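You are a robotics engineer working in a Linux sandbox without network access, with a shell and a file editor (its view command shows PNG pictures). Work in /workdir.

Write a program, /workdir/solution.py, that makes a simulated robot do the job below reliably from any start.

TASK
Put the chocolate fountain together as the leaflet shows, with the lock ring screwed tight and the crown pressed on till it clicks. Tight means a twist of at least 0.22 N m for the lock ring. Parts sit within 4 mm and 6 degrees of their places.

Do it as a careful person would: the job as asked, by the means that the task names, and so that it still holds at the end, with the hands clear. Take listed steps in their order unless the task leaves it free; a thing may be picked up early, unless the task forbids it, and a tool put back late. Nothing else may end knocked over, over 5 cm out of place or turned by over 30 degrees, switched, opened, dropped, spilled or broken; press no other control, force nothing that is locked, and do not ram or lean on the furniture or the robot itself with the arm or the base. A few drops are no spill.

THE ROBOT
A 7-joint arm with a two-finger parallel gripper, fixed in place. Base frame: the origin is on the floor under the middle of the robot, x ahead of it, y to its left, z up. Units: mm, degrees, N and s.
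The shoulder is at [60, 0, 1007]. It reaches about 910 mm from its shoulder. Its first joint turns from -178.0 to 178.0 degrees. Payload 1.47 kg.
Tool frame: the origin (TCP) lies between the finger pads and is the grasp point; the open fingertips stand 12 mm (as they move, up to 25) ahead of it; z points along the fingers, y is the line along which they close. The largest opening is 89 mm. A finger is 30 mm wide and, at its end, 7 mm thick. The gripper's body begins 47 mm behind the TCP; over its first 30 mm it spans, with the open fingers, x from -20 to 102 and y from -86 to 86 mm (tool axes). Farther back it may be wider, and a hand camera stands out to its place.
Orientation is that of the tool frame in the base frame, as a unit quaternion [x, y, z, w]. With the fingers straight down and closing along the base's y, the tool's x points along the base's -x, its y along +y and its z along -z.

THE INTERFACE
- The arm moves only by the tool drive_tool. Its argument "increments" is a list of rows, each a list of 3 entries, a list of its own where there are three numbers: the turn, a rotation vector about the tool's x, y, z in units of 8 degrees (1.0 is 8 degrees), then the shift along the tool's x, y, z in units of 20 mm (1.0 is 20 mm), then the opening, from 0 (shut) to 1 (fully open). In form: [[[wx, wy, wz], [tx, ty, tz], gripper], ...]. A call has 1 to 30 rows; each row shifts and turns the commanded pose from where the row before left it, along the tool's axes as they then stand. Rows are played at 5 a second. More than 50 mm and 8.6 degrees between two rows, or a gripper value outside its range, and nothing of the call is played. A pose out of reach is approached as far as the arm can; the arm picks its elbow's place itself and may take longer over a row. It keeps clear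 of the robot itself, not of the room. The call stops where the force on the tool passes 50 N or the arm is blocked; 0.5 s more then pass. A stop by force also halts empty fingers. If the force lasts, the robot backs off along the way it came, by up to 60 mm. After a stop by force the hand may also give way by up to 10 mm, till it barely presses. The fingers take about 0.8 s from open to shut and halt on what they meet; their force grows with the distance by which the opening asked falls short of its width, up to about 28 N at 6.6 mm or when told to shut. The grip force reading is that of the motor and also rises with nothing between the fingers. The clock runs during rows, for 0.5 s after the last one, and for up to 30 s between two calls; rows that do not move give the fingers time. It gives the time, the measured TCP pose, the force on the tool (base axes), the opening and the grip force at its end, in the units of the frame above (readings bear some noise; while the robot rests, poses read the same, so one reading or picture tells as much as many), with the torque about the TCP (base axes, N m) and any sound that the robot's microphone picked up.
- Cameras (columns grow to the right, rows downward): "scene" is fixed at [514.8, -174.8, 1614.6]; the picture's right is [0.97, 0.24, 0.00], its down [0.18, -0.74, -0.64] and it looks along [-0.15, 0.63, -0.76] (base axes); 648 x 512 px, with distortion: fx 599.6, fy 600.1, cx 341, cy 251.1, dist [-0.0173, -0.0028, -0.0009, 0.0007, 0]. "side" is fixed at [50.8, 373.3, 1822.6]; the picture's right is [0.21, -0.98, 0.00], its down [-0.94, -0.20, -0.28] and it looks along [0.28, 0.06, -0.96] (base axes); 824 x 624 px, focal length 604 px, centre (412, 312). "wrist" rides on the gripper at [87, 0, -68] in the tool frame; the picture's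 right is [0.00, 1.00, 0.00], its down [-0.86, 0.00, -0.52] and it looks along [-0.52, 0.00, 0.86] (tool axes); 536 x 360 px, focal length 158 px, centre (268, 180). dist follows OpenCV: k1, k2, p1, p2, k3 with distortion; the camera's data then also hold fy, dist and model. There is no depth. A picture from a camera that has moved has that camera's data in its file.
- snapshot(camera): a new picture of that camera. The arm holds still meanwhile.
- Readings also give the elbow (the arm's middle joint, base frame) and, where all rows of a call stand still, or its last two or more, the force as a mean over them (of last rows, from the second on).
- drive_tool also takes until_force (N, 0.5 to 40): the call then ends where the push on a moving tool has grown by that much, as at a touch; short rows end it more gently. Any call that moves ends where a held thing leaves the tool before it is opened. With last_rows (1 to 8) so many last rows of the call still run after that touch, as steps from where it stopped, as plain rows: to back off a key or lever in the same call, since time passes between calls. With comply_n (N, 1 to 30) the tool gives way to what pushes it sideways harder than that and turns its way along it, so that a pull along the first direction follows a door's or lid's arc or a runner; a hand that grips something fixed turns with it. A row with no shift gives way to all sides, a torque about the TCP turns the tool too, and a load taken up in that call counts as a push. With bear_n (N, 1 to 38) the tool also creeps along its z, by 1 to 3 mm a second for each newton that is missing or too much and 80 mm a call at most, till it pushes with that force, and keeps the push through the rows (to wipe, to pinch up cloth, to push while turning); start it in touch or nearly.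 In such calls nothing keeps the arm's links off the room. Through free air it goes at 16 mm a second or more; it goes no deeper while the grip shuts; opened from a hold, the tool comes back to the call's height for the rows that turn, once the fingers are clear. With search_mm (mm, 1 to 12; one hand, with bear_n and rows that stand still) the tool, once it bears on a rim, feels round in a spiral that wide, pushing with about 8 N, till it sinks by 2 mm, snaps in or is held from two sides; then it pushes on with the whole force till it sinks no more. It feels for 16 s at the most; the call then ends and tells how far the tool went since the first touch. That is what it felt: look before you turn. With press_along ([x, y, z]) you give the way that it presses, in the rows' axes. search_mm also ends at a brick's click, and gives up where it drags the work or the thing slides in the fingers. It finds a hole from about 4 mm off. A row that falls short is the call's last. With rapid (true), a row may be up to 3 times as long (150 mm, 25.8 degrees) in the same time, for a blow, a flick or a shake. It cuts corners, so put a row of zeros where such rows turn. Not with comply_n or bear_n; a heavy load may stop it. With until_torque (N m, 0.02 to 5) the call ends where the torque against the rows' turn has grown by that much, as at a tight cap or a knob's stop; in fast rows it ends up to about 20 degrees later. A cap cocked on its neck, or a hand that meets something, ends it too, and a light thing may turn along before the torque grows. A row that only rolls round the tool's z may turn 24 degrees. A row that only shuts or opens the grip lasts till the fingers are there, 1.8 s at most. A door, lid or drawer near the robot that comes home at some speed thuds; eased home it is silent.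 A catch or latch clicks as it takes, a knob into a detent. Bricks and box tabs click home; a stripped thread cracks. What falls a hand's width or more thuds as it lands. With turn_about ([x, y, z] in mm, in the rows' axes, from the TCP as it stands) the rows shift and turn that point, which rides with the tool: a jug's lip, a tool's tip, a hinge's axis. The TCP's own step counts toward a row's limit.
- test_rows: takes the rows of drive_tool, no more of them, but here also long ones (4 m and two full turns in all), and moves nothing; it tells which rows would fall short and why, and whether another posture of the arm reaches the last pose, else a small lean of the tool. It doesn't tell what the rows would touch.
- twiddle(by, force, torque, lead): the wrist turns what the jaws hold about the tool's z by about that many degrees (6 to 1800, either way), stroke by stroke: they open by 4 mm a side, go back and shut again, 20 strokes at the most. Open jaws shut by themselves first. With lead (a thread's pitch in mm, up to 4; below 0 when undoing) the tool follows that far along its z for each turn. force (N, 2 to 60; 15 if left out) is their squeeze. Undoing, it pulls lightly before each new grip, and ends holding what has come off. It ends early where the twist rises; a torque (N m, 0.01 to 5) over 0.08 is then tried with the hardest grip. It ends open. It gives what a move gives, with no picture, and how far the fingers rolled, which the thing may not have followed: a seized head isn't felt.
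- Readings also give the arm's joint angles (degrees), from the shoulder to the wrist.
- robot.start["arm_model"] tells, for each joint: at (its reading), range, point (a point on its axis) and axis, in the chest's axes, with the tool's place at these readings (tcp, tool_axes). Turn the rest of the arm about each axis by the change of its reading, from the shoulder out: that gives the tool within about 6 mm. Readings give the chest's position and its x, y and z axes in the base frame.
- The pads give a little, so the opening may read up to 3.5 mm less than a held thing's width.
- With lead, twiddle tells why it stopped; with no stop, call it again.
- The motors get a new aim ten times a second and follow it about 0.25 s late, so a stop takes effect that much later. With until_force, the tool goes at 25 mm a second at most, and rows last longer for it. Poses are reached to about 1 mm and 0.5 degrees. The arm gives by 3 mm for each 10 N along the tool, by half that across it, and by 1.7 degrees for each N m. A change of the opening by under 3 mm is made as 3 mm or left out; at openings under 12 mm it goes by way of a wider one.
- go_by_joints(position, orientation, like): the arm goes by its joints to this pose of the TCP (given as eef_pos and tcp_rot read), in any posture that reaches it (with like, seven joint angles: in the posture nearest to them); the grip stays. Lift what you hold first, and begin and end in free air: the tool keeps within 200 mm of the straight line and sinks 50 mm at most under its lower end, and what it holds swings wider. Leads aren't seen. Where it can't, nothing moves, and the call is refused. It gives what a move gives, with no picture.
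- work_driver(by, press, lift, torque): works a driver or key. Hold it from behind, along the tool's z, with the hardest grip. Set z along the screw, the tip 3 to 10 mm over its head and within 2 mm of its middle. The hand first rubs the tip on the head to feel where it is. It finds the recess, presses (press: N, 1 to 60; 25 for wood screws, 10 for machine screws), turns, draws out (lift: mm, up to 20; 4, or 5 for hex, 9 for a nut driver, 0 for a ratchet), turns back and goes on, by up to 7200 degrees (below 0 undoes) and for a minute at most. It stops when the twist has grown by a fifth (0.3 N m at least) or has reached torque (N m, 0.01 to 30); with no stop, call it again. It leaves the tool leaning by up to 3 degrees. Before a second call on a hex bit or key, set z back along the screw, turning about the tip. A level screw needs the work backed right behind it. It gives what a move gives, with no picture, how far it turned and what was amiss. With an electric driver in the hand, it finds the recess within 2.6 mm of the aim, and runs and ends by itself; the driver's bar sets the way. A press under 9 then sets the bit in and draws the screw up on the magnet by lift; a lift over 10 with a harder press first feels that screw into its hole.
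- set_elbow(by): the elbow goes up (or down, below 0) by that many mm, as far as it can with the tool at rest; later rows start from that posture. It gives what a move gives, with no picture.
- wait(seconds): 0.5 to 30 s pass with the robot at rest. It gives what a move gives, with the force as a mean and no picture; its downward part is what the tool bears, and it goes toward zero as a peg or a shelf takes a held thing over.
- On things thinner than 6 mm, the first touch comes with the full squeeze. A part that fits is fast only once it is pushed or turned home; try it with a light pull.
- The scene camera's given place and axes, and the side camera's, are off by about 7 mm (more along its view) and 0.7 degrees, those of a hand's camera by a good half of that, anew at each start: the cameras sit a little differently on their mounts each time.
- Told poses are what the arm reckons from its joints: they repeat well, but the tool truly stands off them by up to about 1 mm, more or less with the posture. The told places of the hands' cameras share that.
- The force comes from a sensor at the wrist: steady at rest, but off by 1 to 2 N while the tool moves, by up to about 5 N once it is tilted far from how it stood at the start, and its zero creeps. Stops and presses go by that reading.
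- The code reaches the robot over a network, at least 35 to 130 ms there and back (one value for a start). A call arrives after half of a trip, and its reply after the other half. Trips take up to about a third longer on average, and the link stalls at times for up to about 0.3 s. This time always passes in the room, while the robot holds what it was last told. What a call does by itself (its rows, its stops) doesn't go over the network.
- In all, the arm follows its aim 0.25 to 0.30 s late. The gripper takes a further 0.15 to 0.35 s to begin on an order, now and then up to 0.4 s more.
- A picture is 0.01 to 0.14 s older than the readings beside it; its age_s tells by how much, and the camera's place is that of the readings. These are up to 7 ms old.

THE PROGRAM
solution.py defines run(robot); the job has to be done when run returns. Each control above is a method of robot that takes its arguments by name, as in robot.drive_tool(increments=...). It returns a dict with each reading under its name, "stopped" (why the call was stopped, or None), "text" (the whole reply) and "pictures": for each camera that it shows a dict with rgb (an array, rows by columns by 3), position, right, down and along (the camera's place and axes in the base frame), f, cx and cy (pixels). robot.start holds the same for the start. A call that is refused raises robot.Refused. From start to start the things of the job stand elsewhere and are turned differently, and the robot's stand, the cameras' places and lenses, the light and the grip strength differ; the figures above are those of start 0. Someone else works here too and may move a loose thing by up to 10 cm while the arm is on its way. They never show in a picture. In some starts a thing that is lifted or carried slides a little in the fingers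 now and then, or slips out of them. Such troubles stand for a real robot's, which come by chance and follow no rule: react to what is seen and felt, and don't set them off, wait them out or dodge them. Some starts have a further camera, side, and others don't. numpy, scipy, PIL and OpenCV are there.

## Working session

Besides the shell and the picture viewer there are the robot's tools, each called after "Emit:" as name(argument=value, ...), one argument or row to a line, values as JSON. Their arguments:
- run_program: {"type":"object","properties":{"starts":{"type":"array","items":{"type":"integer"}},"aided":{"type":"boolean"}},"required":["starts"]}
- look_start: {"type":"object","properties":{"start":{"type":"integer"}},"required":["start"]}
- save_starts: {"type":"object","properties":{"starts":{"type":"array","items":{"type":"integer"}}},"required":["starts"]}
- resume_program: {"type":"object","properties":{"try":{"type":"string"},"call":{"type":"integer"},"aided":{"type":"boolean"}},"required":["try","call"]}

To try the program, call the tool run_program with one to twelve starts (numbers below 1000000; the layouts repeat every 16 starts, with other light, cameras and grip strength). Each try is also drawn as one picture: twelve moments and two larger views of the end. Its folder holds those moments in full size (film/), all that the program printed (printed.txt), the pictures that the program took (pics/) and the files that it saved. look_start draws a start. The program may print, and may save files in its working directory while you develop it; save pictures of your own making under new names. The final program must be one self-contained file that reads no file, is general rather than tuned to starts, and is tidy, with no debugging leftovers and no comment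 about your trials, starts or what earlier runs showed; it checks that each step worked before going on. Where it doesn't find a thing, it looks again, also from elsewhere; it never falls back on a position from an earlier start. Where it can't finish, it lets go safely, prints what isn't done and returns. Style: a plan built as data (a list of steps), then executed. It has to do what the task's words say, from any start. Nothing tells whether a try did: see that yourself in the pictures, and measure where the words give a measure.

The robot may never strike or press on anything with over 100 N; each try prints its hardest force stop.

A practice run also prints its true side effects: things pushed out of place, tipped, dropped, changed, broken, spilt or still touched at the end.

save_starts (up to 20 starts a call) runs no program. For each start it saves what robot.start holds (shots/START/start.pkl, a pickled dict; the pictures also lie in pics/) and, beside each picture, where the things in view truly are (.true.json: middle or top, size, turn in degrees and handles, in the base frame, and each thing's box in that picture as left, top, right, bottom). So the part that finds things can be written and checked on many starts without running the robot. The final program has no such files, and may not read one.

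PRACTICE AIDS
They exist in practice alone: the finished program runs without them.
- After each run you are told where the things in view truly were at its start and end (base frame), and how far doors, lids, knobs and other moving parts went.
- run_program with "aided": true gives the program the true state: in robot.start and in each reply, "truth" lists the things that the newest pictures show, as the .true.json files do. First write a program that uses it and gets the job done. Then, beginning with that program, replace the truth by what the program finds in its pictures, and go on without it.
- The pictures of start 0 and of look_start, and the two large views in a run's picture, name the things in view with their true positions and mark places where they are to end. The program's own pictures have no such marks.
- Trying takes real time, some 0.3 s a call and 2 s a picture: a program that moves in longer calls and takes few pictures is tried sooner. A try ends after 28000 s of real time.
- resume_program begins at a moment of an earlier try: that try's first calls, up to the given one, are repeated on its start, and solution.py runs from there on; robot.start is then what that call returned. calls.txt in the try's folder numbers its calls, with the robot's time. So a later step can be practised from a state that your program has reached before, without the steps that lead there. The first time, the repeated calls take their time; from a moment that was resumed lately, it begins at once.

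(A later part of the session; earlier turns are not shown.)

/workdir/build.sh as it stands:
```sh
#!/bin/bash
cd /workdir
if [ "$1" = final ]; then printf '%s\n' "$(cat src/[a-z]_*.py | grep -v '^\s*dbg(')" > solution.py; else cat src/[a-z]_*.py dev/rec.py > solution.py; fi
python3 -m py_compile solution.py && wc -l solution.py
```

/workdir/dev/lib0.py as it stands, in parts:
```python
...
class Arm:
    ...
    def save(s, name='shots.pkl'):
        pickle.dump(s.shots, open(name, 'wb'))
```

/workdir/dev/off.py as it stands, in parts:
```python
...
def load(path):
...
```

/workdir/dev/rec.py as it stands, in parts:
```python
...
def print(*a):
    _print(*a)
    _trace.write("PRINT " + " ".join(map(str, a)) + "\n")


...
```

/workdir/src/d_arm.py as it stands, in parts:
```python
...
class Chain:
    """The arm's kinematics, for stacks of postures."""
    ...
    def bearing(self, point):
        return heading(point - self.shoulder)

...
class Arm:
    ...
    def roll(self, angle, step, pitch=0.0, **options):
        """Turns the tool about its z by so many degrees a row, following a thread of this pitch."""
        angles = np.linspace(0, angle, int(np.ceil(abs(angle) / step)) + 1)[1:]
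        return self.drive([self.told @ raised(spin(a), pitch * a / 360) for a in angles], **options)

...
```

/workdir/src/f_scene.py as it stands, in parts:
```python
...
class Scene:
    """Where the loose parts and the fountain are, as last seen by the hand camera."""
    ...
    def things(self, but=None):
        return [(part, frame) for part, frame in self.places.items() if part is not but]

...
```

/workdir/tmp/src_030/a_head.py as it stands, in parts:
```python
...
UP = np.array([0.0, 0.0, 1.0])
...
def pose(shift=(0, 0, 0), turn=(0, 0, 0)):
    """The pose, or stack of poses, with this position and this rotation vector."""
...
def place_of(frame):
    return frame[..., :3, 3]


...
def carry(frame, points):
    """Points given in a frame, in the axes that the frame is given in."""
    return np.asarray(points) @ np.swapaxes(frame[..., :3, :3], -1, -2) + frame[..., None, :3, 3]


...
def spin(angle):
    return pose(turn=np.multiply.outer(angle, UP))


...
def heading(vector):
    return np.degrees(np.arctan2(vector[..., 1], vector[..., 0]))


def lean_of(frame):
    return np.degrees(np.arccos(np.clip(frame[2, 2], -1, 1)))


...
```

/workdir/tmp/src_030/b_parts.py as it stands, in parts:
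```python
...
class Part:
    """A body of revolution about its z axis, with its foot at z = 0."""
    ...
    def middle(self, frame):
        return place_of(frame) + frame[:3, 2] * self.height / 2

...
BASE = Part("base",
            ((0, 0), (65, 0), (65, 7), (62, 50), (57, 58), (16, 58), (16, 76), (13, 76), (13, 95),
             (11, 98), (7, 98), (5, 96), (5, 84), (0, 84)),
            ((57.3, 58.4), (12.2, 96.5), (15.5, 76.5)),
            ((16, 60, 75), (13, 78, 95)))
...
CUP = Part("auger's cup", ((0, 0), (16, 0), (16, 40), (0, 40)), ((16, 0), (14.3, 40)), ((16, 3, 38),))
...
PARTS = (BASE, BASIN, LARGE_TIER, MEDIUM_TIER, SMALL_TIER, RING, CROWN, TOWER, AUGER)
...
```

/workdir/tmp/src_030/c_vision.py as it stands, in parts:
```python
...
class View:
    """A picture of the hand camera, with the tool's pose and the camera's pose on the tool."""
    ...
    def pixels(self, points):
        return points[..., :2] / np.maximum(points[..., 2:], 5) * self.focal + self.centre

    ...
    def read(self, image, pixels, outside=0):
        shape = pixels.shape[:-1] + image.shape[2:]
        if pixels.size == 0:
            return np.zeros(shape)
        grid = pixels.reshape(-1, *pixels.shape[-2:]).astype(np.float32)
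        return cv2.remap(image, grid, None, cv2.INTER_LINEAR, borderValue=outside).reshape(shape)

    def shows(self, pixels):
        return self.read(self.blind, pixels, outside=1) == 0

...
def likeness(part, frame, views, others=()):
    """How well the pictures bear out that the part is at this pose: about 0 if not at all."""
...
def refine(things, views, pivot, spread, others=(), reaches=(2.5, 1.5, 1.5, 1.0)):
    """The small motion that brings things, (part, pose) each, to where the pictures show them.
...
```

Emit:
run_program(
  starts=[40013,40015,1000,1001,1002,1003,1004,1005],
  aided=true,
)

```text
start 40013: the program ran to its end; ended at 121 s after 77 calls; force stops 0; side effects: none; picture: runs/032_start40013/film.png
truly, at the start (base frame, mm): chocolate fountain base middle [377.0, 487.0, 804.0], turned -83.0 degrees; fountain basin middle [163.0, 689.0, 782.0], turned -48.0 degrees; fountain tower middle [-15.0, 641.0, 828.0], turned -48.0 degrees; auger middle [567.0, 350.0, 841.0], turned -43.0 degrees; large fountain tier middle [636.0, 255.0, 777.0], turned -43.0 degrees; medium fountain tier middle [537.0, 134.0, 777.0], turned -43.0 degrees; small fountain tier middle [475.0, 244.0, 777.0], turned -43.0 degrees; lock ring middle [94.0, 518.0, 769.0], turned -48.0 degrees; fountain crown middle [40.0, 579.0, 774.0], turned -48.0 degrees
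truly, at the end (base frame, mm): chocolate fountain base middle [377.0, 487.0, 804.0], turned -83.0 degrees; fountain basin middle [163.0, 689.0, 782.0], turned -48.0 degrees; fountain tower middle [-15.0, 641.0, 828.0], turned -48.0 degrees; auger middle [672.0, 311.0, 778.0], turned -104.0 degrees; large fountain tier middle [636.0, 255.0, 777.0], turned -43.0 degrees; medium fountain tier middle [537.0, 135.0, 777.0], turned -43.0 degrees; small fountain tier middle [475.0, 244.0, 777.0], turned -43.0 degrees; lock ring middle [94.0, 518.0, 769.0], turned -48.0 degrees; fountain crown middle [40.0, 579.0, 774.0], turned -48.0 degrees; fountain tier tray middle [554.0, 226.0, 778.0], turned -43.0 degrees; chocolate fountain leaflet middle [573.0, 643.0, 888.0], turned -45.0 degrees; sparkling water jug middle [986.0, 548.0, 820.0], turned 45.0 degrees
[{'name': 'auger', 'centre': [672.0, 311.0, 778.0], 'size': [24.0, 24.0, 160.0], 'yaw': -104.0, 'tilt': 85, 'foot_top_z': [755.0, 801.0]}]

start 40015: the program ran to its end; ended at 116 s after 79 calls; force stops 0; side effects: none; picture: runs/032_start40015/film.png
truly, at the start (base frame, mm): chocolate fountain base middle [374.0, 549.0, 804.0], turned -24.0 degrees; fountain basin middle [211.0, 707.0, 782.0], turned 139.0 degrees; fountain tower middle [18.0, 676.0, 828.0], turned -47.0 degrees; auger middle [592.0, 417.0, 841.0], turned -53.0 degrees; large fountain tier middle [644.0, 312.0, 777.0], turned -53.0 degrees; medium fountain tier middle [526.0, 210.0, 777.0], turned -53.0 degrees; small fountain tier middle [483.0, 328.0, 777.0], turned -53.0 degrees; lock ring middle [129.0, 555.0, 769.0], turned -47.0 degrees; fountain crown middle [74.0, 616.0, 774.0], turned -47.0 degrees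; fountain tier tray middle [557.0, 297.0, 778.0], turned -53.0 degrees
truly, at the end (base frame, mm): chocolate fountain base middle [374.0, 549.0, 804.0], turned -24.0 degrees; fountain basin middle [211.0, 707.0, 782.0], turned 139.0 degrees; fountain tower middle [18.0, 676.0, 828.0], turned -47.0 degrees; auger middle [669.0, 402.0, 772.0], turned -142.0 degrees; large fountain tier middle [644.0, 312.0, 777.0], turned -53.0 degrees; medium fountain tier middle [526.0, 210.0, 777.0], turned -53.0 degrees; small fountain tier middle [483.0, 328.0, 777.0], turned -53.0 degrees; lock ring middle [129.0, 555.0, 769.0], turned -47.0 degrees; fountain crown middle [74.0, 616.0, 774.0], turned -47.0 degrees; fountain tier tray middle [558.0, 297.0, 778.0], turned -53.0 degrees; chocolate fountain leaflet middle [576.0, 708.0, 888.0], turned -46.0 degrees; sparkling water jug middle [986.0, 618.0, 820.0], turned 45.0 degrees
[{'name': 'auger', 'centre': [669.0, 402.0, 772.0], 'size': [24.0, 24.0, 160.0], 'yaw': -142.0, 'tilt': 90, 'foot_top_z': [758.0, 787.0]}]

start 1000: the program ran to its end; ended at 115 s after 79 calls; force stops 0; side effects: none; picture: runs/032_start1000/film.png
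truly, at the start (base frame, mm): chocolate fountain base middle [398.0, 344.0, 804.0], turned -112.0 degrees; fountain basin middle [221.0, 611.0, 782.0], turned -142.0 degrees; fountain tower middle [98.0, 533.0, 828.0], turned -44.0 degrees; auger middle [635.0, 275.0, 841.0], turned -45.0 degrees; large fountain tier middle [700.0, 178.0, 777.0], turned -45.0 degrees; medium fountain tier middle [597.0, 61.0, 777.0], turned -45.0 degrees; small fountain tier middle [539.0, 173.0, 777.0], turned -45.0 degrees; lock ring middle [216.0, 419.0, 769.0], turned -44.0 degrees; fountain crown middle [157.0, 476.0, 774.0], turned -44.0 degrees; fountain tier tray middle [617.0, 152.0, 778.0], turned -45.0 degrees
truly, at the end (base frame, mm): chocolate fountain base middle [398.0, 344.0, 804.0], turned -112.0 degrees; fountain basin middle [221.0, 611.0, 782.0], turned -142.0 degrees; fountain tower middle [98.0, 533.0, 828.0], turned -44.0 degrees; auger middle [672.0, 194.0, 805.0], turned 26.0 degrees; large fountain tier middle [701.0, 178.0, 777.0], turned -45.0 degrees; medium fountain tier middle [597.0, 61.0, 777.0], turned -45.0 degrees; small fountain tier middle [539.0, 173.0, 777.0], turned -45.0 degrees; lock ring middle [216.0, 419.0, 769.0], turned -44.0 degrees; fountain crown middle [157.0, 476.0, 774.0], turned -44.0 degrees; fountain tier tray middle [617.0, 152.0, 778.0], turned -45.0 degrees; chocolate fountain leaflet middle [643.0, 573.0, 888.0], turned -45.0 degrees
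[{'name': 'auger', 'centre': [672.0, 194.0, 805.0], 'size': [24.0, 24.0, 160.0], 'yaw': 26.0, 'tilt': 91, 'foot_top_z': [787.0, 822.0]}]

start 1001: the program ran to its end; ended at 113 s after 79 calls; force stops 0; side effects: none; picture: runs/032_start1001/film.png
truly, at the start (base frame, mm): chocolate fountain base middle [378.0, 465.0, 804.0], turned 0.0 degrees; fountain basin middle [215.0, 632.0, 782.0], turned -157.0 degrees; fountain tower middle [17.0, 602.0, 828.0], turned -44.0 degrees; auger middle [539.0, 367.0, 841.0], turned -47.0 degrees; large fountain tier middle [601.0, 268.0, 777.0], turned -47.0 degrees; medium fountain tier middle [494.0, 154.0, 777.0], turned -47.0 degrees; small fountain tier middle [440.0, 267.0, 777.0], turned -47.0 degrees; lock ring middle [136.0, 489.0, 769.0], turned -44.0 degrees; fountain crown middle [76.0, 546.0, 774.0], turned -44.0 degrees; fountain tier tray middle [517.0, 244.0, 778.0], turned -47.0 degrees; fountain basin tray middle [152.0, 625.0, 763.0], turned -44.0 degrees
truly, at the end (base frame, mm): chocolate fountain base middle [378.0, 465.0, 804.0], turned 0.0 degrees; fountain basin middle [215.0, 632.0, 782.0], turned -157.0 degrees; fountain tower middle [17.0, 602.0, 828.0], turned -44.0 degrees; auger middle [499.0, 306.0, 772.0], turned -5.0 degrees; large fountain tier middle [601.0, 268.0, 777.0], turned -47.0 degrees; medium fountain tier middle [492.0, 132.0, 777.0], turned -45.0 degrees; small fountain tier middle [440.0, 267.0, 777.0], turned -47.0 degrees; lock ring middle [136.0, 489.0, 769.0], turned -44.0 degrees; fountain crown middle [76.0, 546.0, 774.0], turned -44.0 degrees; fountain tier tray middle [517.0, 244.0, 778.0], turned -47.0 degrees; chocolate fountain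 leaflet middle [565.0, 626.0, 888.0], turned -45.0 degrees
[{'name': 'auger', 'centre': [499.0, 306.0, 772.0], 'size': [24.0, 24.0, 160.0], 'yaw': -5.0, 'tilt': 90, 'foot_top_z': [758.0, 787.0]}]

start 1002: the program ran to its end; ended at 119 s after 79 calls; force stops 0; side effects: none; picture: runs/032_start1002/film.png
truly, at the start (base frame, mm): chocolate fountain base middle [323.0, 526.0, 804.0], turned -179.0 degrees; fountain basin middle [137.0, 768.0, 782.0], turned -145.0 degrees; fountain tower middle [9.0, 677.0, 828.0], turned -45.0 degrees; auger middle [593.0, 423.0, 841.0], turned -53.0 degrees; large fountain tier middle [644.0, 318.0, 777.0], turned -53.0 degrees; medium fountain tier middle [526.0, 216.0, 777.0], turned -53.0 degrees; small fountain tier middle [484.0, 335.0, 777.0], turned -53.0 degrees; lock ring middle [125.0, 561.0, 769.0], turned -45.0 degrees; fountain crown middle [67.0, 619.0, 774.0], turned -45.0 degrees; fountain tier tray middle [558.0, 303.0, 778.0], turned -53.0 degrees
truly, at the end (base frame, mm): chocolate fountain base middle [323.0, 526.0, 804.0], turned -179.0 degrees; fountain basin middle [137.0, 768.0, 782.0], turned -145.0 degrees; fountain tower middle [9.0, 677.0, 828.0], turned -45.0 degrees; auger middle [649.0, 435.0, 772.0], turned -143.0 degrees; large fountain tier middle [644.0, 318.0, 777.0], turned -53.0 degrees; medium fountain tier middle [526.0, 216.0, 777.0], turned -53.0 degrees; small fountain tier middle [484.0, 335.0, 777.0], turned -53.0 degrees; lock ring middle [125.0, 561.0, 769.0], turned -45.0 degrees; fountain crown middle [67.0, 619.0, 774.0], turned -45.0 degrees; fountain tier tray middle [558.0, 303.0, 778.0], turned -53.0 degrees; chocolate fountain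 leaflet middle [573.0, 714.0, 888.0], turned -45.0 degrees; sparkling water jug middle [986.0, 618.0, 820.0], turned 45.0 degrees
[{'name': 'auger', 'centre': [649.0, 435.0, 772.0], 'size': [24.0, 24.0, 160.0], 'yaw': -143.0, 'tilt': 90, 'foot_top_z': [758.0, 787.0]}]

start 1003: the program ran to its end; ended at 117 s after 79 calls; force stops 0; side effects: none; picture: runs/032_start1003/film.png
truly, at the start (base frame, mm): chocolate fountain base middle [332.0, 354.0, 804.0], turned -174.0 degrees; fountain basin middle [200.0, 543.0, 782.0], turned 136.0 degrees; fountain tower middle [14.0, 547.0, 828.0], turned -48.0 degrees; auger middle [546.0, 266.0, 841.0], turned -34.0 degrees; large fountain tier middle [629.0, 183.0, 777.0], turned -34.0 degrees; medium fountain tier middle [549.0, 48.0, 777.0], turned -34.0 degrees; small fountain tier middle [472.0, 147.0, 777.0], turned -34.0 degrees; lock ring middle [123.0, 425.0, 769.0], turned -48.0 degrees; fountain crown middle [68.0, 486.0, 774.0], turned -48.0 degrees; fountain tier tray middle [552.0, 141.0, 778.0], turned -34.0 degrees
truly, at the end (base frame, mm): chocolate fountain base middle [332.0, 354.0, 804.0], turned -174.0 degrees; fountain basin middle [200.0, 543.0, 782.0], turned 136.0 degrees; fountain tower middle [14.0, 547.0, 828.0], turned -48.0 degrees; auger middle [608.0, 352.0, 766.0], turned 76.0 degrees; large fountain tier middle [629.0, 183.0, 777.0], turned -34.0 degrees; medium fountain tier middle [549.0, 48.0, 777.0], turned -34.0 degrees; small fountain tier middle [472.0, 147.0, 777.0], turned -34.0 degrees; lock ring middle [123.0, 425.0, 769.0], turned -48.0 degrees; fountain crown middle [68.0, 486.0, 774.0], turned -48.0 degrees; chocolate fountain leaflet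 middle [569.0, 563.0, 888.0], turned -43.0 degrees; fountain tier tray middle [552.0, 141.0, 778.0], turned -34.0 degrees; sparkling water jug middle [986.0, 477.0, 820.0], turned 45.0 degrees
[{'name': 'auger', 'centre': [608.0, 352.0, 766.0], 'size': [24.0, 24.0, 160.0], 'yaw': 76.0, 'tilt': 90, 'foot_top_z': [752.0, 781.0]}]

start 1004: the program ran to its end; ended at 119 s after 79 calls; force stops 0; side effects: none; picture: runs/032_start1004/film.png
truly, at the start (base frame, mm): chocolate fountain base middle [493.0, -66.0, 804.0], turned 50.0 degrees; fountain basin middle [493.0, 276.0, 782.0], turned -86.0 degrees; fountain tower middle [324.0, 347.0, 828.0], turned -86.0 degrees; auger middle [554.0, -269.0, 841.0], turned -90.0 degrees; large fountain tier middle [532.0, -384.0, 777.0], turned -90.0 degrees; medium fountain tier middle [376.0, -394.0, 777.0], turned -90.0 degrees; small fountain tier middle [414.0, -274.0, 777.0], turned -90.0 degrees; lock ring middle [334.0, 183.0, 769.0], turned -86.0 degrees; fountain crown middle [329.0, 265.0, 774.0], turned -86.0 degrees; chocolate fountain leaflet middle [761.0, -53.0, 888.0], turned -90.0 degrees; fountain basin tray middle [438.0, 272.0, 763.0], turned -86.0 degrees; fountain tier tray middle [454.0, -344.0, 778.0], turned -90.0 degrees
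truly, at the end (base frame, mm): chocolate fountain base middle [493.0, -66.0, 804.0], turned 50.0 degrees; fountain basin middle [493.0, 276.0, 782.0], turned -86.0 degrees; fountain tower middle [324.0, 347.0, 828.0], turned -86.0 degrees; auger middle [636.0, -231.0, 766.0], turned 1.0 degrees; large fountain tier middle [532.0, -384.0, 777.0], turned -90.0 degrees; medium fountain tier middle [376.0, -394.0, 777.0], turned -90.0 degrees; small fountain tier middle [414.0, -274.0, 777.0], turned -90.0 degrees; lock ring middle [334.0, 183.0, 769.0], turned -86.0 degrees; fountain crown middle [329.0, 265.0, 774.0], turned -86.0 degrees; chocolate fountain leaflet middle [761.0, -53.0, 888.0], turned -90.0 degrees; fountain tier tray middle [454.0, -344.0, 778.0], turned -90.0 degrees; sparkling water jug middle [985.0, -410.0, 820.0], turned 0.0 degrees
[{'name': 'auger', 'centre': [636.0, -231.0, 766.0], 'size': [24.0, 24.0, 160.0], 'yaw': 1.0, 'tilt': 90, 'foot_top_z': [750.0, 783.0]}]

start 1005: the program ran to its end; ended at 120 s after 79 calls; force stops 0; side effects: none; picture: runs/032_start1005/film.png
truly, at the start (base frame, mm): chocolate fountain base middle [377.0, 487.0, 804.0], turned -83.0 degrees; fountain basin middle [163.0, 689.0, 782.0], turned -48.0 degrees; fountain tower middle [-15.0, 641.0, 828.0], turned -48.0 degrees; auger middle [567.0, 350.0, 841.0], turned -43.0 degrees; large fountain tier middle [636.0, 255.0, 777.0], turned -43.0 degrees; medium fountain tier middle [537.0, 134.0, 777.0], turned -43.0 degrees; small fountain tier middle [475.0, 244.0, 777.0], turned -43.0 degrees; lock ring middle [94.0, 518.0, 769.0], turned -48.0 degrees; fountain crown middle [40.0, 579.0, 774.0], turned -48.0 degrees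; fountain tier tray middle [554.0, 226.0, 778.0], turned -43.0 degrees
truly, at the end (base frame, mm): chocolate fountain base middle [377.0, 487.0, 804.0], turned -83.0 degrees; fountain basin middle [163.0, 689.0, 782.0], turned -48.0 degrees; fountain tower middle [-15.0, 641.0, 828.0], turned -48.0 degrees; auger middle [527.0, 265.0, 772.0], turned -3.0 degrees; large fountain tier middle [636.0, 255.0, 777.0], turned -43.0 degrees; medium fountain tier middle [537.0, 135.0, 777.0], turned -43.0 degrees; small fountain tier middle [475.0, 244.0, 777.0], turned -43.0 degrees; lock ring middle [94.0, 518.0, 769.0], turned -48.0 degrees; fountain crown middle [40.0, 579.0, 774.0], turned -48.0 degrees; fountain tier tray middle [554.0, 226.0, 778.0], turned -43.0 degrees; chocolate fountain leaflet middle [573.0, 643.0, 888.0], turned -45.0 degrees
[{'name': 'auger', 'centre': [527.0, 265.0, 772.0], 'size': [24.0, 24.0, 160.0], 'yaw': -3.0, 'tilt': 90, 'foot_top_z': [756.0, 789.0]}]
```

```bash
cd /workdir; ./build.sh final; python3 - <<'EOF'
import pickle,glob,numpy as np,cv2
from PIL import Image
tiles=[]
for f in sorted(glob.glob('runs/032_*/aug.pkl')):
    d=pickle.load(open(f,'rb'))
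    print(f,len(d['views']),len(d['close']))
    c=np.r_[d['truth'][0]['centre'],1]
    for pic,tool,mount in (d['close'][:1] or d['views'][2:3]):
        q=np.linalg.inv(tool@mount)@c
        u,v=q[:2]/q[2]*pic['f']+[pic['cx'],pic['cy']]
        tiles.append(cv2.resize(cv2.getRectSubPix(pic['rgb'],(200,200),(u,v)),(400,400),interpolation=cv2.INTER_CUBIC))
Image.fromarray(np.vstack([np.hstack(tiles[:4]),np.hstack(tiles[4:8])])).save('tmp/v1.png')
EOF
```

```text
1323 solution.py
runs/032_start1000/aug.pkl 9 2
runs/032_start1001/aug.pkl 9 2
runs/032_start1002/aug.pkl 9 2
runs/032_start1003/aug.pkl 9 2
runs/032_start1004/aug.pkl 9 2
runs/032_start1005/aug.pkl 9 2
runs/032_start40013/aug.pkl 9 2
runs/032_start40015/aug.pkl 9 2
```

View /workdir/tmp/v1.png

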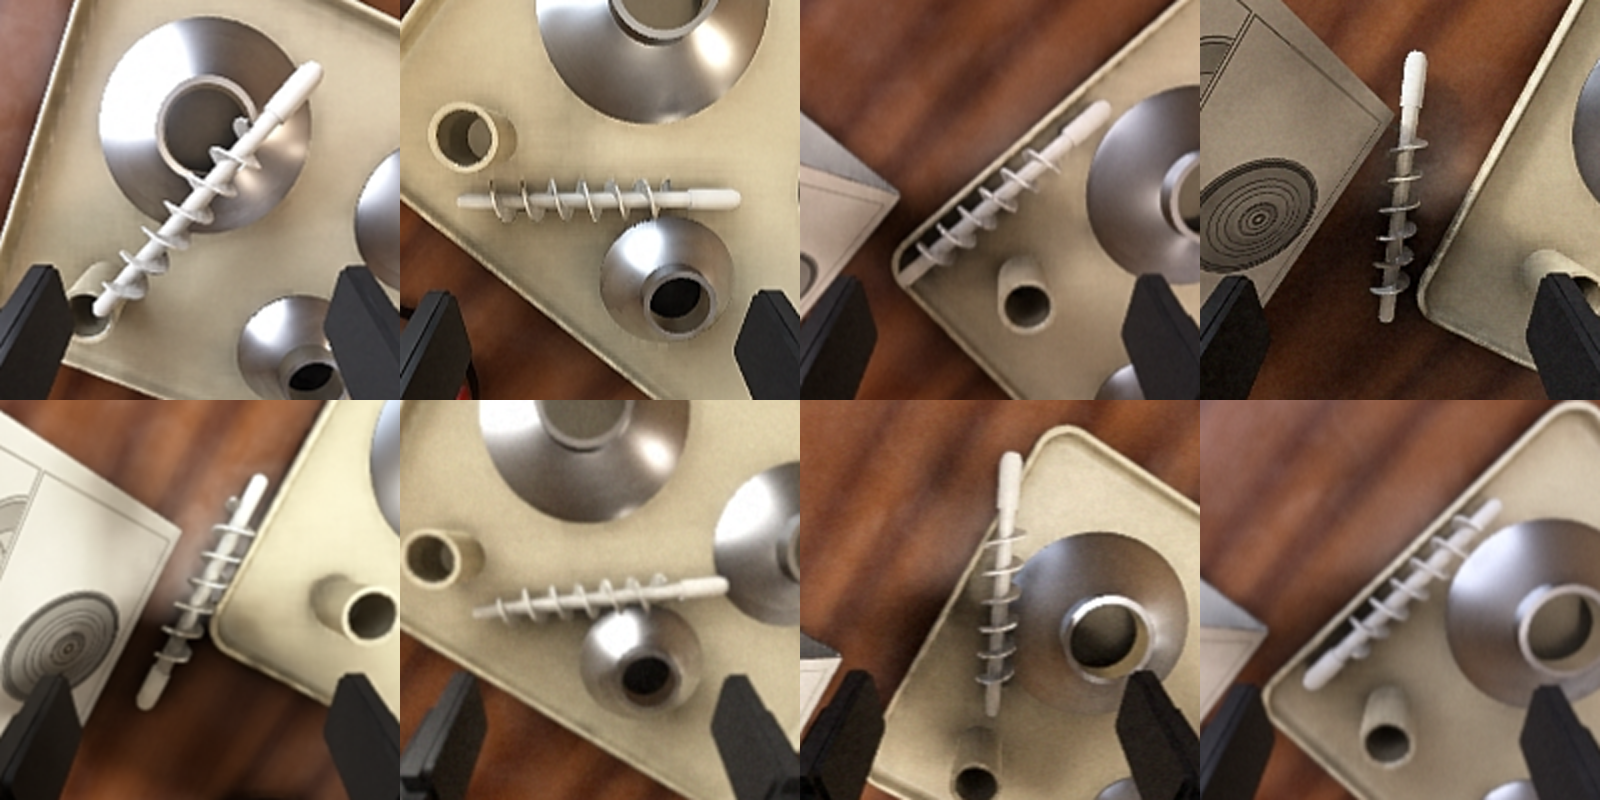

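```bash
cd /workdir && cat > dev/rodlib.py <<'EOF'
import glob, pickle, json, sys, os, time
src=''.join(open(f).read() for f in sorted(glob.glob('/workdir/src/[a-z]_*.py')))
exec(src)
def dbg(*a):
    if os.environ.get('V'): print('  >',*a)
np.set_printoptions(suppress=True,precision=2,linewidth=200)
BY={p.name:p for p in (*PARTS,CUP)}
def datasets(pat='runs/03[2-9]_*/aug.pkl'):
    for f in sorted(glob.glob('/workdir/'+pat)):
        d=pickle.load(open(f,'rb'))
        if not d['truth']: continue
        sc=Scene.__new__(Scene); sc.table=d['table']; sc.places={BY[k]:v for k,v in d['places'].items()}
        sc.in_hand={}; sc.built=[BASE]; sc.arm=type('A',(),dict(chain=Chain(d['start']),joints=d['joints']))
        sc.bearing=sc.arm.chain.bearing(place_of(sc.places[BASE]))
        mk=lambda vs:[View(p,t,m,88.8) for p,t,m in vs]
        yield f.split('/')[-2], sc, mk(d['views']), mk(d['close']), d['truth'][0]
EOF
cat > tmp/b1.py <<'EOF'
exec(open('/workdir/dev/rodlib.py').read())
from PIL import Image
# true direction: best rod score through the true centre; then rectified strips of the close views
ROD=Part('rod',((0,0),(4.5,0),(4.5,131),(5.8,132),(5.8,160),(0,160)),((4,0),(4.2,160)),((4.5,2,130),(5.8,133,157)))
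strips=[];T={}
for name,sc,views,close,t in datasets():
    c=np.array(t['centre'],float); best=[]
    for a in range(0,360,2):
        fr=pose(c)@spin(a)@pose(turn=(0,t['tilt'],0))@pose((0,0,-80))
        best.append((likeness(ROD,fr,close+views),a,fr))
    best.sort(key=lambda b:-b[0]); s,a,fr=best[0]
    cands=[]
    for flip,tilt in ((0,t['tilt']),(180,t['tilt'])):
        f=pose(c)@spin(a+flip)@pose(turn=(0,tilt,0))@pose((0,0,-80))
        f=refine([(ROD,f)],close+views,pose(c),(1,1,1,2,2,2))@f
        cands.append((likeness(ROD,f,close),likeness(ROD,f,views,sc.things()),f))
    cands.sort(key=lambda b:-b[0]); fr=cands[0][2]; T[name]=fr
    print(name,t['yaw'],a,[(round(x[0],2),round(x[1],2)) for x in cands],ROD.middle(fr)-c,lean_of(fr).round(1))
    z,y=np.meshgrid(np.arange(-15,175,.25),np.arange(-18,18,.25))
    row=[]
    for v in close:
        eye=carry(inv(fr),[place_of(v.camera)])[0]; f=fr@spin(heading(eye))
        px=v.pixels(carry(inv(v.camera)@f,np.stack([0*y,y,z],-1)))
        im=cv2.remap(v.rgb,px.astype(np.float32),None,cv2.INTER_CUBIC)
        for k in range(0,161,10): im[:8 if k%50 else 16,(k+15)*4]=(0,255,0)
        row.append(im)
    strips.append(np.hstack(row))
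pickle.dump(T,open('tmp/rod_true.pkl','wb'))
Image.fromarray(np.vstack(strips)).save('tmp/v1.png')
EOF
python3 tmp/b1.py
```

```text
032_start1000 26.0 296 [(np.float32(0.34), np.float32(0.14)), (np.float32(0.24), np.float32(0.1))] [-0.02 -0.37 -0.12] 90.6
032_start1001 -5.0 266 [(np.float32(0.28), np.float32(0.21)), (np.float32(0.24), np.float32(0.18))] [-0.52 -0.32  0.79] 89.9
032_start1002 -143.0 306 [(np.float32(0.47), np.float32(0.33)), (np.float32(0.4), np.float32(0.28))] [-0.17  0.74  1.01] 89.8
032_start1003 76.0 346 [(np.float32(0.43), np.float32(0.35)), (np.float32(0.37), np.float32(0.36))] [ 1.08 -0.91  1.94] 89.7
032_start1004 1.0 92 [(np.float32(0.47), np.float32(0.42)), (np.float32(0.39), np.float32(0.38))] [0.16 0.42 0.68] 90.2
032_start1005 -3.0 88 [(np.float32(0.29), np.float32(0.14)), (np.float32(0.26), np.float32(0.15))] [0.85 0.58 1.79] 91.4
032_start40013 -104.0 344 [(np.float32(0.37), np.float32(0.33)), (np.float32(0.29), np.float32(0.29))] [ 0.64 -1.19  0.46] 85.2
032_start40015 -142.0 128 [(np.float32(0.44), np.float32(0.31)), (np.float32(0.41), np.float32(0.29))] [-0.18  0.93  0.28] 89.9
```

View /workdir/tmp/v1.png

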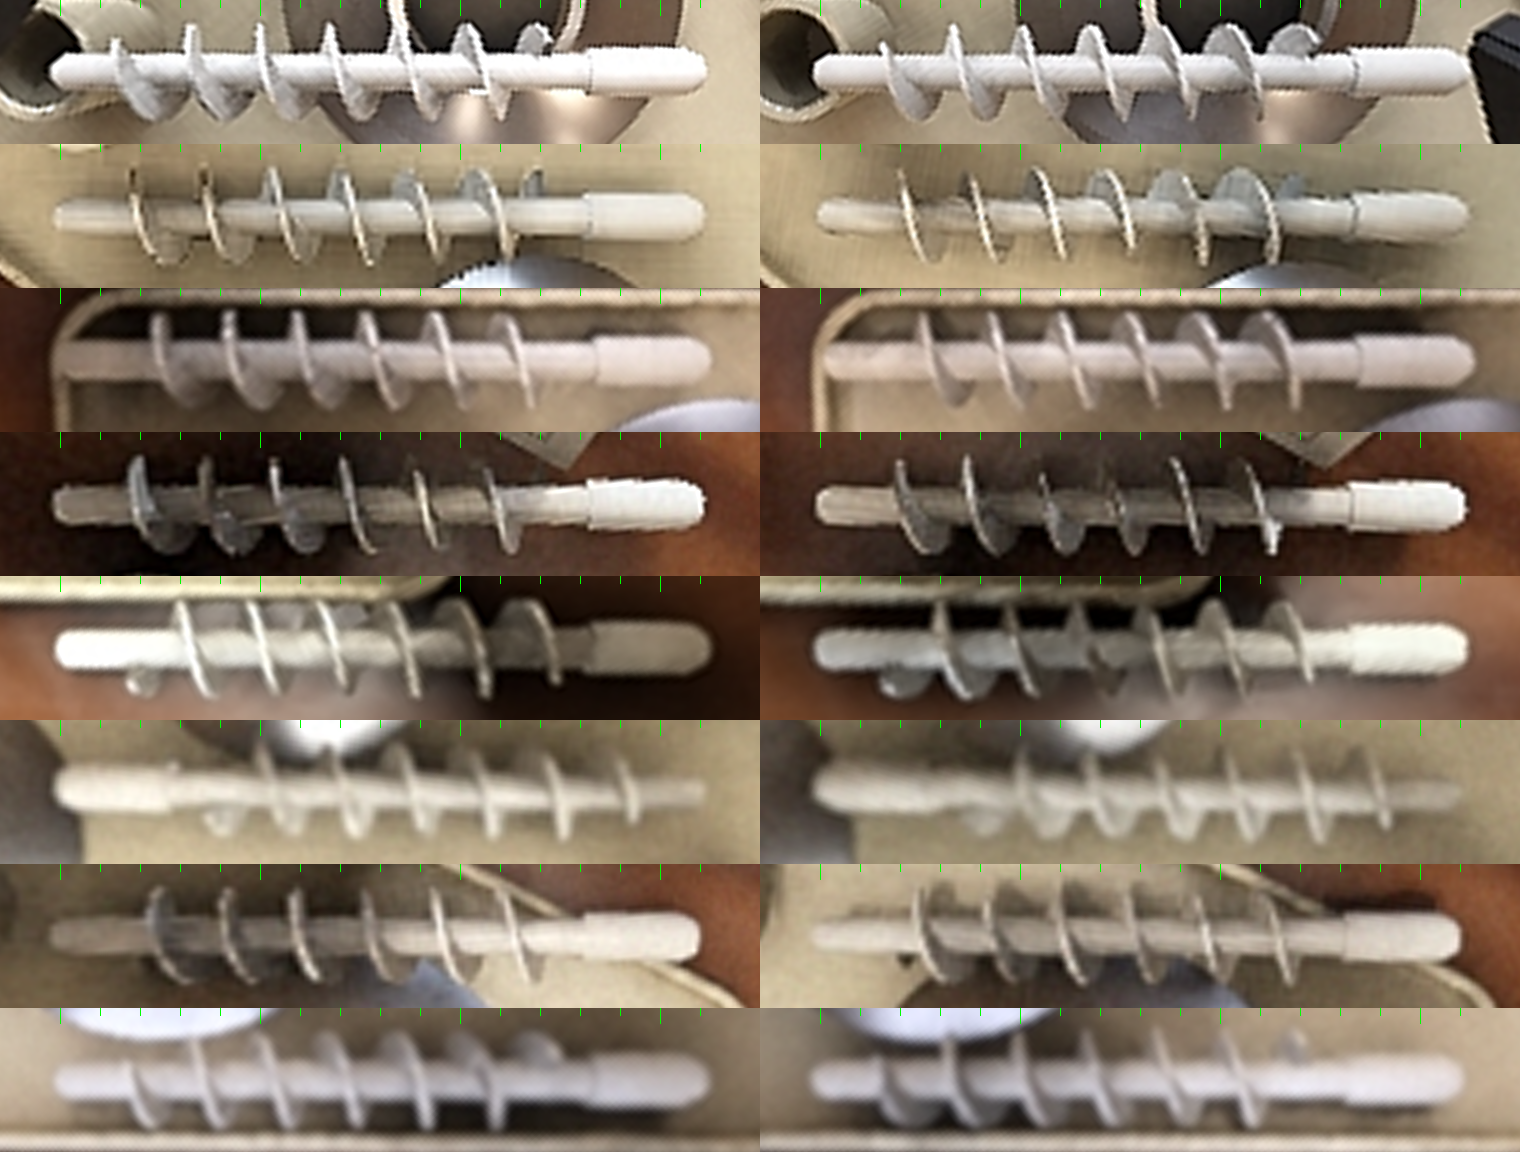

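```bash
cd /workdir && cat > tmp/b2.py <<'EOF'
exec(open('/workdir/dev/rodlib.py').read())
import warnings
T=pickle.load(open('tmp/rod_true.pkl','rb'))
T['032_start1005']=T['032_start1005']@pose((0,0,160),(180,0,0))
pickle.dump(T,open('tmp/rod_true2.pkl','wb'))
ROD=Part('rod',((0,0),(4.6,0),(4.6,131),(5.9,132),(5.9,160),(0,160)),((4,0),(4.2,160)),((4.6,2,130),(5.9,133,157)))
def whiteness(view,points):
    px=view.pixels(carry(inv(view.camera),points))
    return np.ma.array(np.log(view.read(view.rgb[...,2].astype(np.float32)+8,px,outside=1)),mask=~view.shows(px))
def rods(views,spot):
    offsets=np.arange(-300,301,2.0)
    grid=np.stack(np.meshgrid(offsets,offsets,0),-1)[:,:,0]
    rough=[]
    for h in (13,19,27,37,48):
        plan=np.ma.median(np.ma.stack([whiteness(v,spot+grid+h*UP) for v in views]),0).filled(np.nan).astype(np.float32)
        for a in range(0,180,3):
            g=carry(spin(a),grid)
            t=cv2.remap(plan,(g[...,:2]/2+150).astype(np.float32),None,cv2.INTER_LINEAR,borderValue=np.nan)
            ridge=np.nan_to_num(t-np.maximum(np.roll(t,4,0),np.roll(t,-4,0)))
            ridge=np.clip(ridge/0.15,0,1)
            s=cv2.blur(ridge,(78,1))*2.0-cv2.blur(ridge,(120,1))*1.54
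            i=np.unravel_index(s.argmax(),s.shape)
            rough.append((s[i],pose(spot+g[i]+h*UP)@spin(a)@pose(turn=(0,90,0))@pose((0,0,-80))))
    rough.sort(key=lambda m:-m[0]); return rough
def flights(fr,views):
    tot=0;n=0
    z,y=np.meshgrid(np.arange(16,123,1.0),np.arange(-10,10.1,2))
    for v in views:
        f=fr@spin(heading(carry(inv(fr),[place_of(v.camera)])[0]))
        w=whiteness(v,carry(f,np.stack([0*y,y,z],-1)))
        e=np.clip((w[:,2:]-w[:,:-2])/0.08,-1,1)
        p=e[:,17:]*e[:,:-17]
        tot+=p.filled(0).sum(); n+=p.count()
    return tot/(n+500)
if __name__=='__main__':
  for name,sc,views,close,t in datasets():
    true=T[name]; t0=time.time()
    spot=np.r_[place_of(sc.places[CUP])[:2],sc.table]
    rough=rods(views,spot)
    err=lambda f:(norm(ROD.middle(f)-ROD.middle(true)).round(1),int(np.degrees(np.arccos(np.clip(f[:3,2]@true[:3,2],-1,1)))))
    wrong=[m for m in rough if err(m[1])[0]>30]
    print(name,'rough',round(float(rough[0][0]),2),err(rough[0][1]),'wrong',round(float(wrong[0][0]),2),err(wrong[0][1]),'t',round(time.time()-t0,1))
    flip=pose((0,0,160),(180,0,0))
    for s,f in (rough[0],wrong[0]):
        o=[]
        for g in (f,f@flip):
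            for _ in range(2): g=refine([(ROD,g)],views,pose(ROD.middle(g)),(3,3,3,4,4,4),sc.things())@g
            o.append(f"{err(g)[0]}/{err(g)[1]} L{likeness(ROD,g,views,sc.things()):.2f} F{flights(g,views):.3f} Fc{flights(g,close):.3f}")
        print('    ',' | '.join(o))
EOF
python3 tmp/b2.py
```

```text
032_start1000 rough 0.8 (np.float64(100.5), 161) wrong 0.8 (np.float64(100.5), 161) t 1.0
     99.1/160 L0.29 F0.014 Fc0.056 | 97.3/17 L0.29 F0.010 Fc0.055
     99.1/160 L0.29 F0.014 Fc0.056 | 97.3/17 L0.29 F0.010 Fc0.055
032_start1001 rough 0.96 (np.float64(177.7), 133) wrong 0.96 (np.float64(177.7), 133) t 1.0
     179.8/136 L0.30 F0.026 Fc-0.006 | 177.4/49 L0.30 F-0.011 Fc0.000
     179.8/136 L0.30 F0.026 Fc-0.006 | 177.4/49 L0.30 F-0.011 Fc0.000
032_start1002 rough 0.95 (np.float64(2.8), 177) wrong 0.78 (np.float64(38.2), 179) t 1.0
     2.3/179 L0.27 F0.310 Fc0.170 | 1.6/0 L0.31 F0.362 Fc0.246
     35.3/179 L0.12 F0.155 Fc0.000 | 32.6/2 L0.12 F0.191 Fc0.014
032_start1003 rough 0.95 (np.float64(285.3), 68) wrong 0.95 (np.float64(285.3), 68) t 1.0
     284.3/65 L0.44 F-0.005 Fc-0.011 | 285.6/114 L0.42 F-0.015 Fc-0.041
     284.3/65 L0.44 F-0.005 Fc-0.011 | 285.6/114 L0.42 F-0.015 Fc-0.041
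032_start1004 rough 0.95 (np.float64(3.3), 0) wrong 0.91 (np.float64(411.5), 86) t 1.0
     1.0/0 L0.42 F0.398 Fc0.187 | 1.2/179 L0.37 F0.311 Fc0.152
     408.3/87 L-0.01 F-0.081 Fc0.000 | 417.9/91 L-0.00 F-0.048 Fc0.000
032_start1005 rough 0.94 (np.float64(150.7), 132) wrong 0.94 (np.float64(150.7), 132) t 1.0
     153.3/127 L0.36 F0.005 Fc0.048 | 155.1/49 L0.49 F-0.005 Fc0.021
     153.3/127 L0.36 F0.005 Fc0.048 | 155.1/49 L0.49 F-0.005 Fc0.021
032_start40013 rough 0.88 (np.float64(11.6), 174) wrong 0.78 (np.float64(341.4), 154) t 1.0
     1.1/178 L0.29 F0.256 Fc0.207 | 15.0/0 L0.22 F0.307 Fc0.206
     343.9/145 L0.11 F-0.010 Fc-0.001 | 344.4/26 L0.10 F0.009 Fc0.000
032_start40015 rough 0.96 (np.float64(2.3), 1) wrong 0.81 (np.float64(227.9), 70) t 1.0
     1.0/0 L0.30 F0.345 Fc0.299 | 2.8/177 L0.28 F0.261 Fc0.231
     226.8/69 L-0.18 F-0.036 Fc-0.097 | 227.3/108 L-0.17 F-0.019 Fc-0.092
```

```bash
cd /workdir && cat > tmp/b3.py <<'EOF'
exec(open('/workdir/dev/rodlib.py').read())
T=pickle.load(open('tmp/rod_true2.pkl','rb'))
ROD=Part('rod',((0,0),(4.6,0),(4.6,131),(5.9,132),(5.9,160),(0,160)),((4,0),(4.2,160)),((4.6,2,130),(5.9,133,157)))
K=float(sys.argv[1])
def pale(view,points):
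    if not hasattr(view,'pale'): view.pale=np.log(view.rgb.astype(np.float32)+8)@np.float32([-K,0,1])
    px=view.pixels(carry(inv(view.camera),points))
    return np.ma.array(view.read(view.pale,px),mask=~view.shows(px))
def rods(views,spot):
    offsets=np.arange(-330,331,2.0)
    grid=np.stack(np.meshgrid(offsets,offsets,0),-1)[:,:,0]
    for h in (13,19,27,37,48):
        plan=np.ma.median(np.ma.stack([pale(v,spot+grid+h*UP) for v in views]),0).filled(np.nan).astype(np.float32)
        for a in range(0,180,3):
            g=carry(spin(a),grid)
            t=cv2.remap(plan,(g[...,:2]/2+165).astype(np.float32),None,cv2.INTER_LINEAR,borderValue=np.nan)
            ridge=np.nan_to_num(t-np.maximum(np.roll(t,4,0),np.roll(t,-4,0)))
            ridge=np.clip(ridge/0.1,0,1)
            s=cv2.blur(ridge,(79,1))*2.0-cv2.blur(ridge,(119,1))*1.5
            i=np.unravel_index(s.argmax(),s.shape)
            yield s[i],pose(spot+g[i]+h*UP)@spin(a)@pose(turn=(0,90,0))@pose((0,0,-80))
def flights(fr,views):
    tot=0;n=0
    z,y=np.meshgrid(np.arange(16,123,1.0),np.arange(-10,10.1,2))
    for v in views:
        f=fr@spin(heading(carry(inv(fr),[place_of(v.camera)])[0]))
        w=pale(v,carry(f,np.stack([0*y,y,z],-1)))
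        e=np.clip((w[:,2:]-w[:,:-2])/0.05,-1,1)
        p=e[:,17:]*e[:,:-17]
        tot+=p.filled(0).sum(); n+=p.count()
    return tot/(n+500)
for name,sc,views,close,t in datasets():
    true=T[name]; t0=time.time()
    spot=np.r_[place_of(sc.places[CUP])[:2],sc.table]
    rough=sorted(rods(views,spot),key=lambda m:-m[0])
    err=lambda f:(float(norm(ROD.middle(f)-ROD.middle(true)).round(1)),round(float(np.degrees(np.arccos(np.clip(f[:3,2]@true[:3,2],-1,1)))),1))
    rank=[i for i,m in enumerate(rough) if err(m[1])[0]<12][:3]
    M=[]
    for s,f in rough[:30]:
        for g in (f,f@pose((0,0,160),(180,0,0))):
            for _ in range(2): g=refine([(ROD,g)],views,pose(ROD.middle(g)),(3,3,3,4,4,4),sc.things())@g
            M.append((flights(g,views),likeness(ROD,g,views,sc.things()),g))
    M.sort(key=lambda m:-m[0]-m[1]*min(1,m[0]/0.1))
    F,L,g=M[0]; w=max([m[0] for m in M if err(m[2])[0]>70],default=0)
    print(name,'rank',rank,f'F{F:.2f} L{L:.2f}',err(g),'knob',(inv(true)@g@[0,0,144,1])[:3]-[0,0,144],f'wrongF {w:.2f} t{time.time()-t0:.0f}',flush=True)
EOF
for k in 0 0.5 0.75; do python3 tmp/b3.py $k > tmp/o_$k.txt & done; wait; tail -n 20 tmp/o_0.txt tmp/o_0.5.txt tmp/o_0.75.txt
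```

```text
==> tmp/o_0.txt <==
032_start1000 rank [4, 5] F0.27 L0.13 (0.5, 0.5) knob [-0.78 -0.47 -0.34] wrongF 0.06 t7
032_start1001 rank [0, 2, 14] F0.26 L0.20 (1.1, 0.9) knob [-2.01  0.47 -0.04] wrongF 0.07 t7
032_start1002 rank [0, 1, 2] F0.40 L0.31 (1.6, 0.8) knob [1.65 1.07 1.18] wrongF 0.05 t6
032_start1003 rank [4, 5, 13] F0.34 L0.35 (0.7, 0.3) knob [ 0.85  0.53 -0.21] wrongF 0.03 t7
032_start1004 rank [0, 2, 11] F0.43 L0.42 (0.9, 0.8) knob [ 1.69 -0.58 -0.21] wrongF 0.04 t7
032_start1005 rank [9, 16, 18] F0.27 L0.21 (3.8, 1.0) knob [-3.22 -0.09  0.73] wrongF 0.05 t5
032_start40013 rank [0, 2, 6] F0.12 L0.52 (318.6, 27.2) knob [  -2.67 -273.04 -211.52] wrongF 0.12 t6
032_start40015 rank [0, 1, 2] F0.42 L0.30 (1.4, 0.2) knob [ 0.63 -0.46 -0.99] wrongF 0.02 t6

==> tmp/o_0.5.txt <==
032_start1000 rank [5] F0.19 L0.09 (6.2, 178.8) knob [  -4.62    4.31 -128.93] wrongF 0.06 t8
032_start1001 rank [1, 2, 18] F0.25 L0.20 (1.3, 1.1) knob [-2.41  0.55 -0.06] wrongF 0.04 t6
032_start1002 rank [0, 1, 2] F0.36 L0.31 (1.6, 0.8) knob [1.63 1.05 1.16] wrongF 0.06 t8
032_start1003 rank [1, 3, 12] F0.32 L0.35 (0.7, 0.3) knob [ 0.83  0.56 -0.21] wrongF 0.03 t7
032_start1004 rank [1, 2, 4] F0.41 L0.42 (0.9, 0.8) knob [ 1.7  -0.57 -0.22] wrongF 0.02 t7
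032_start1005 rank [4, 14, 18] F0.23 L0.21 (3.8, 1.0) knob [-3.2  -0.12  0.74] wrongF 0.03 t8
032_start40013 rank [0, 2, 26] F0.31 L0.33 (1.9, 0.1) knob [-0.1  -0.06 -1.92] wrongF 0.08 t7
032_start40015 rank [0, 1, 2] F0.34 L0.30 (1.2, 0.4) knob [ 0.31 -0.22 -0.92] wrongF 0.02 t4

==> tmp/o_0.75.txt <==
032_start1000 rank [2, 11] F0.16 L0.09 (6.2, 178.8) knob [  -4.62    4.31 -128.93] wrongF 0.05 t7
032_start1001 rank [1, 2, 18] F0.24 L0.20 (1.3, 1.1) knob [-2.41  0.55 -0.06] wrongF 0.02 t9
032_start1002 rank [0, 1, 2] F0.32 L0.31 (1.6, 0.8) knob [1.63 1.05 1.16] wrongF 0.07 t6
032_start1003 rank [1, 2, 9] F0.30 L0.35 (0.7, 0.3) knob [ 0.83  0.56 -0.21] wrongF 0.04 t7
032_start1004 rank [1, 4, 5] F0.37 L0.42 (0.9, 0.8) knob [ 1.71 -0.58 -0.21] wrongF 0.02 t7
032_start1005 rank [5, 11, 17] F0.17 L0.22 (3.2, 1.4) knob [-1.93 -0.24  0.89] wrongF 0.02 t8
032_start40013 rank [0, 3, 4] F0.26 L0.33 (1.9, 0.1) knob [-0.1  -0.06 -1.92] wrongF 0.02 t8
032_start40015 rank [0, 1, 2] F0.25 L0.30 (1.2, 0.4) knob [ 0.31 -0.22 -0.92] wrongF 0.10 t5
```

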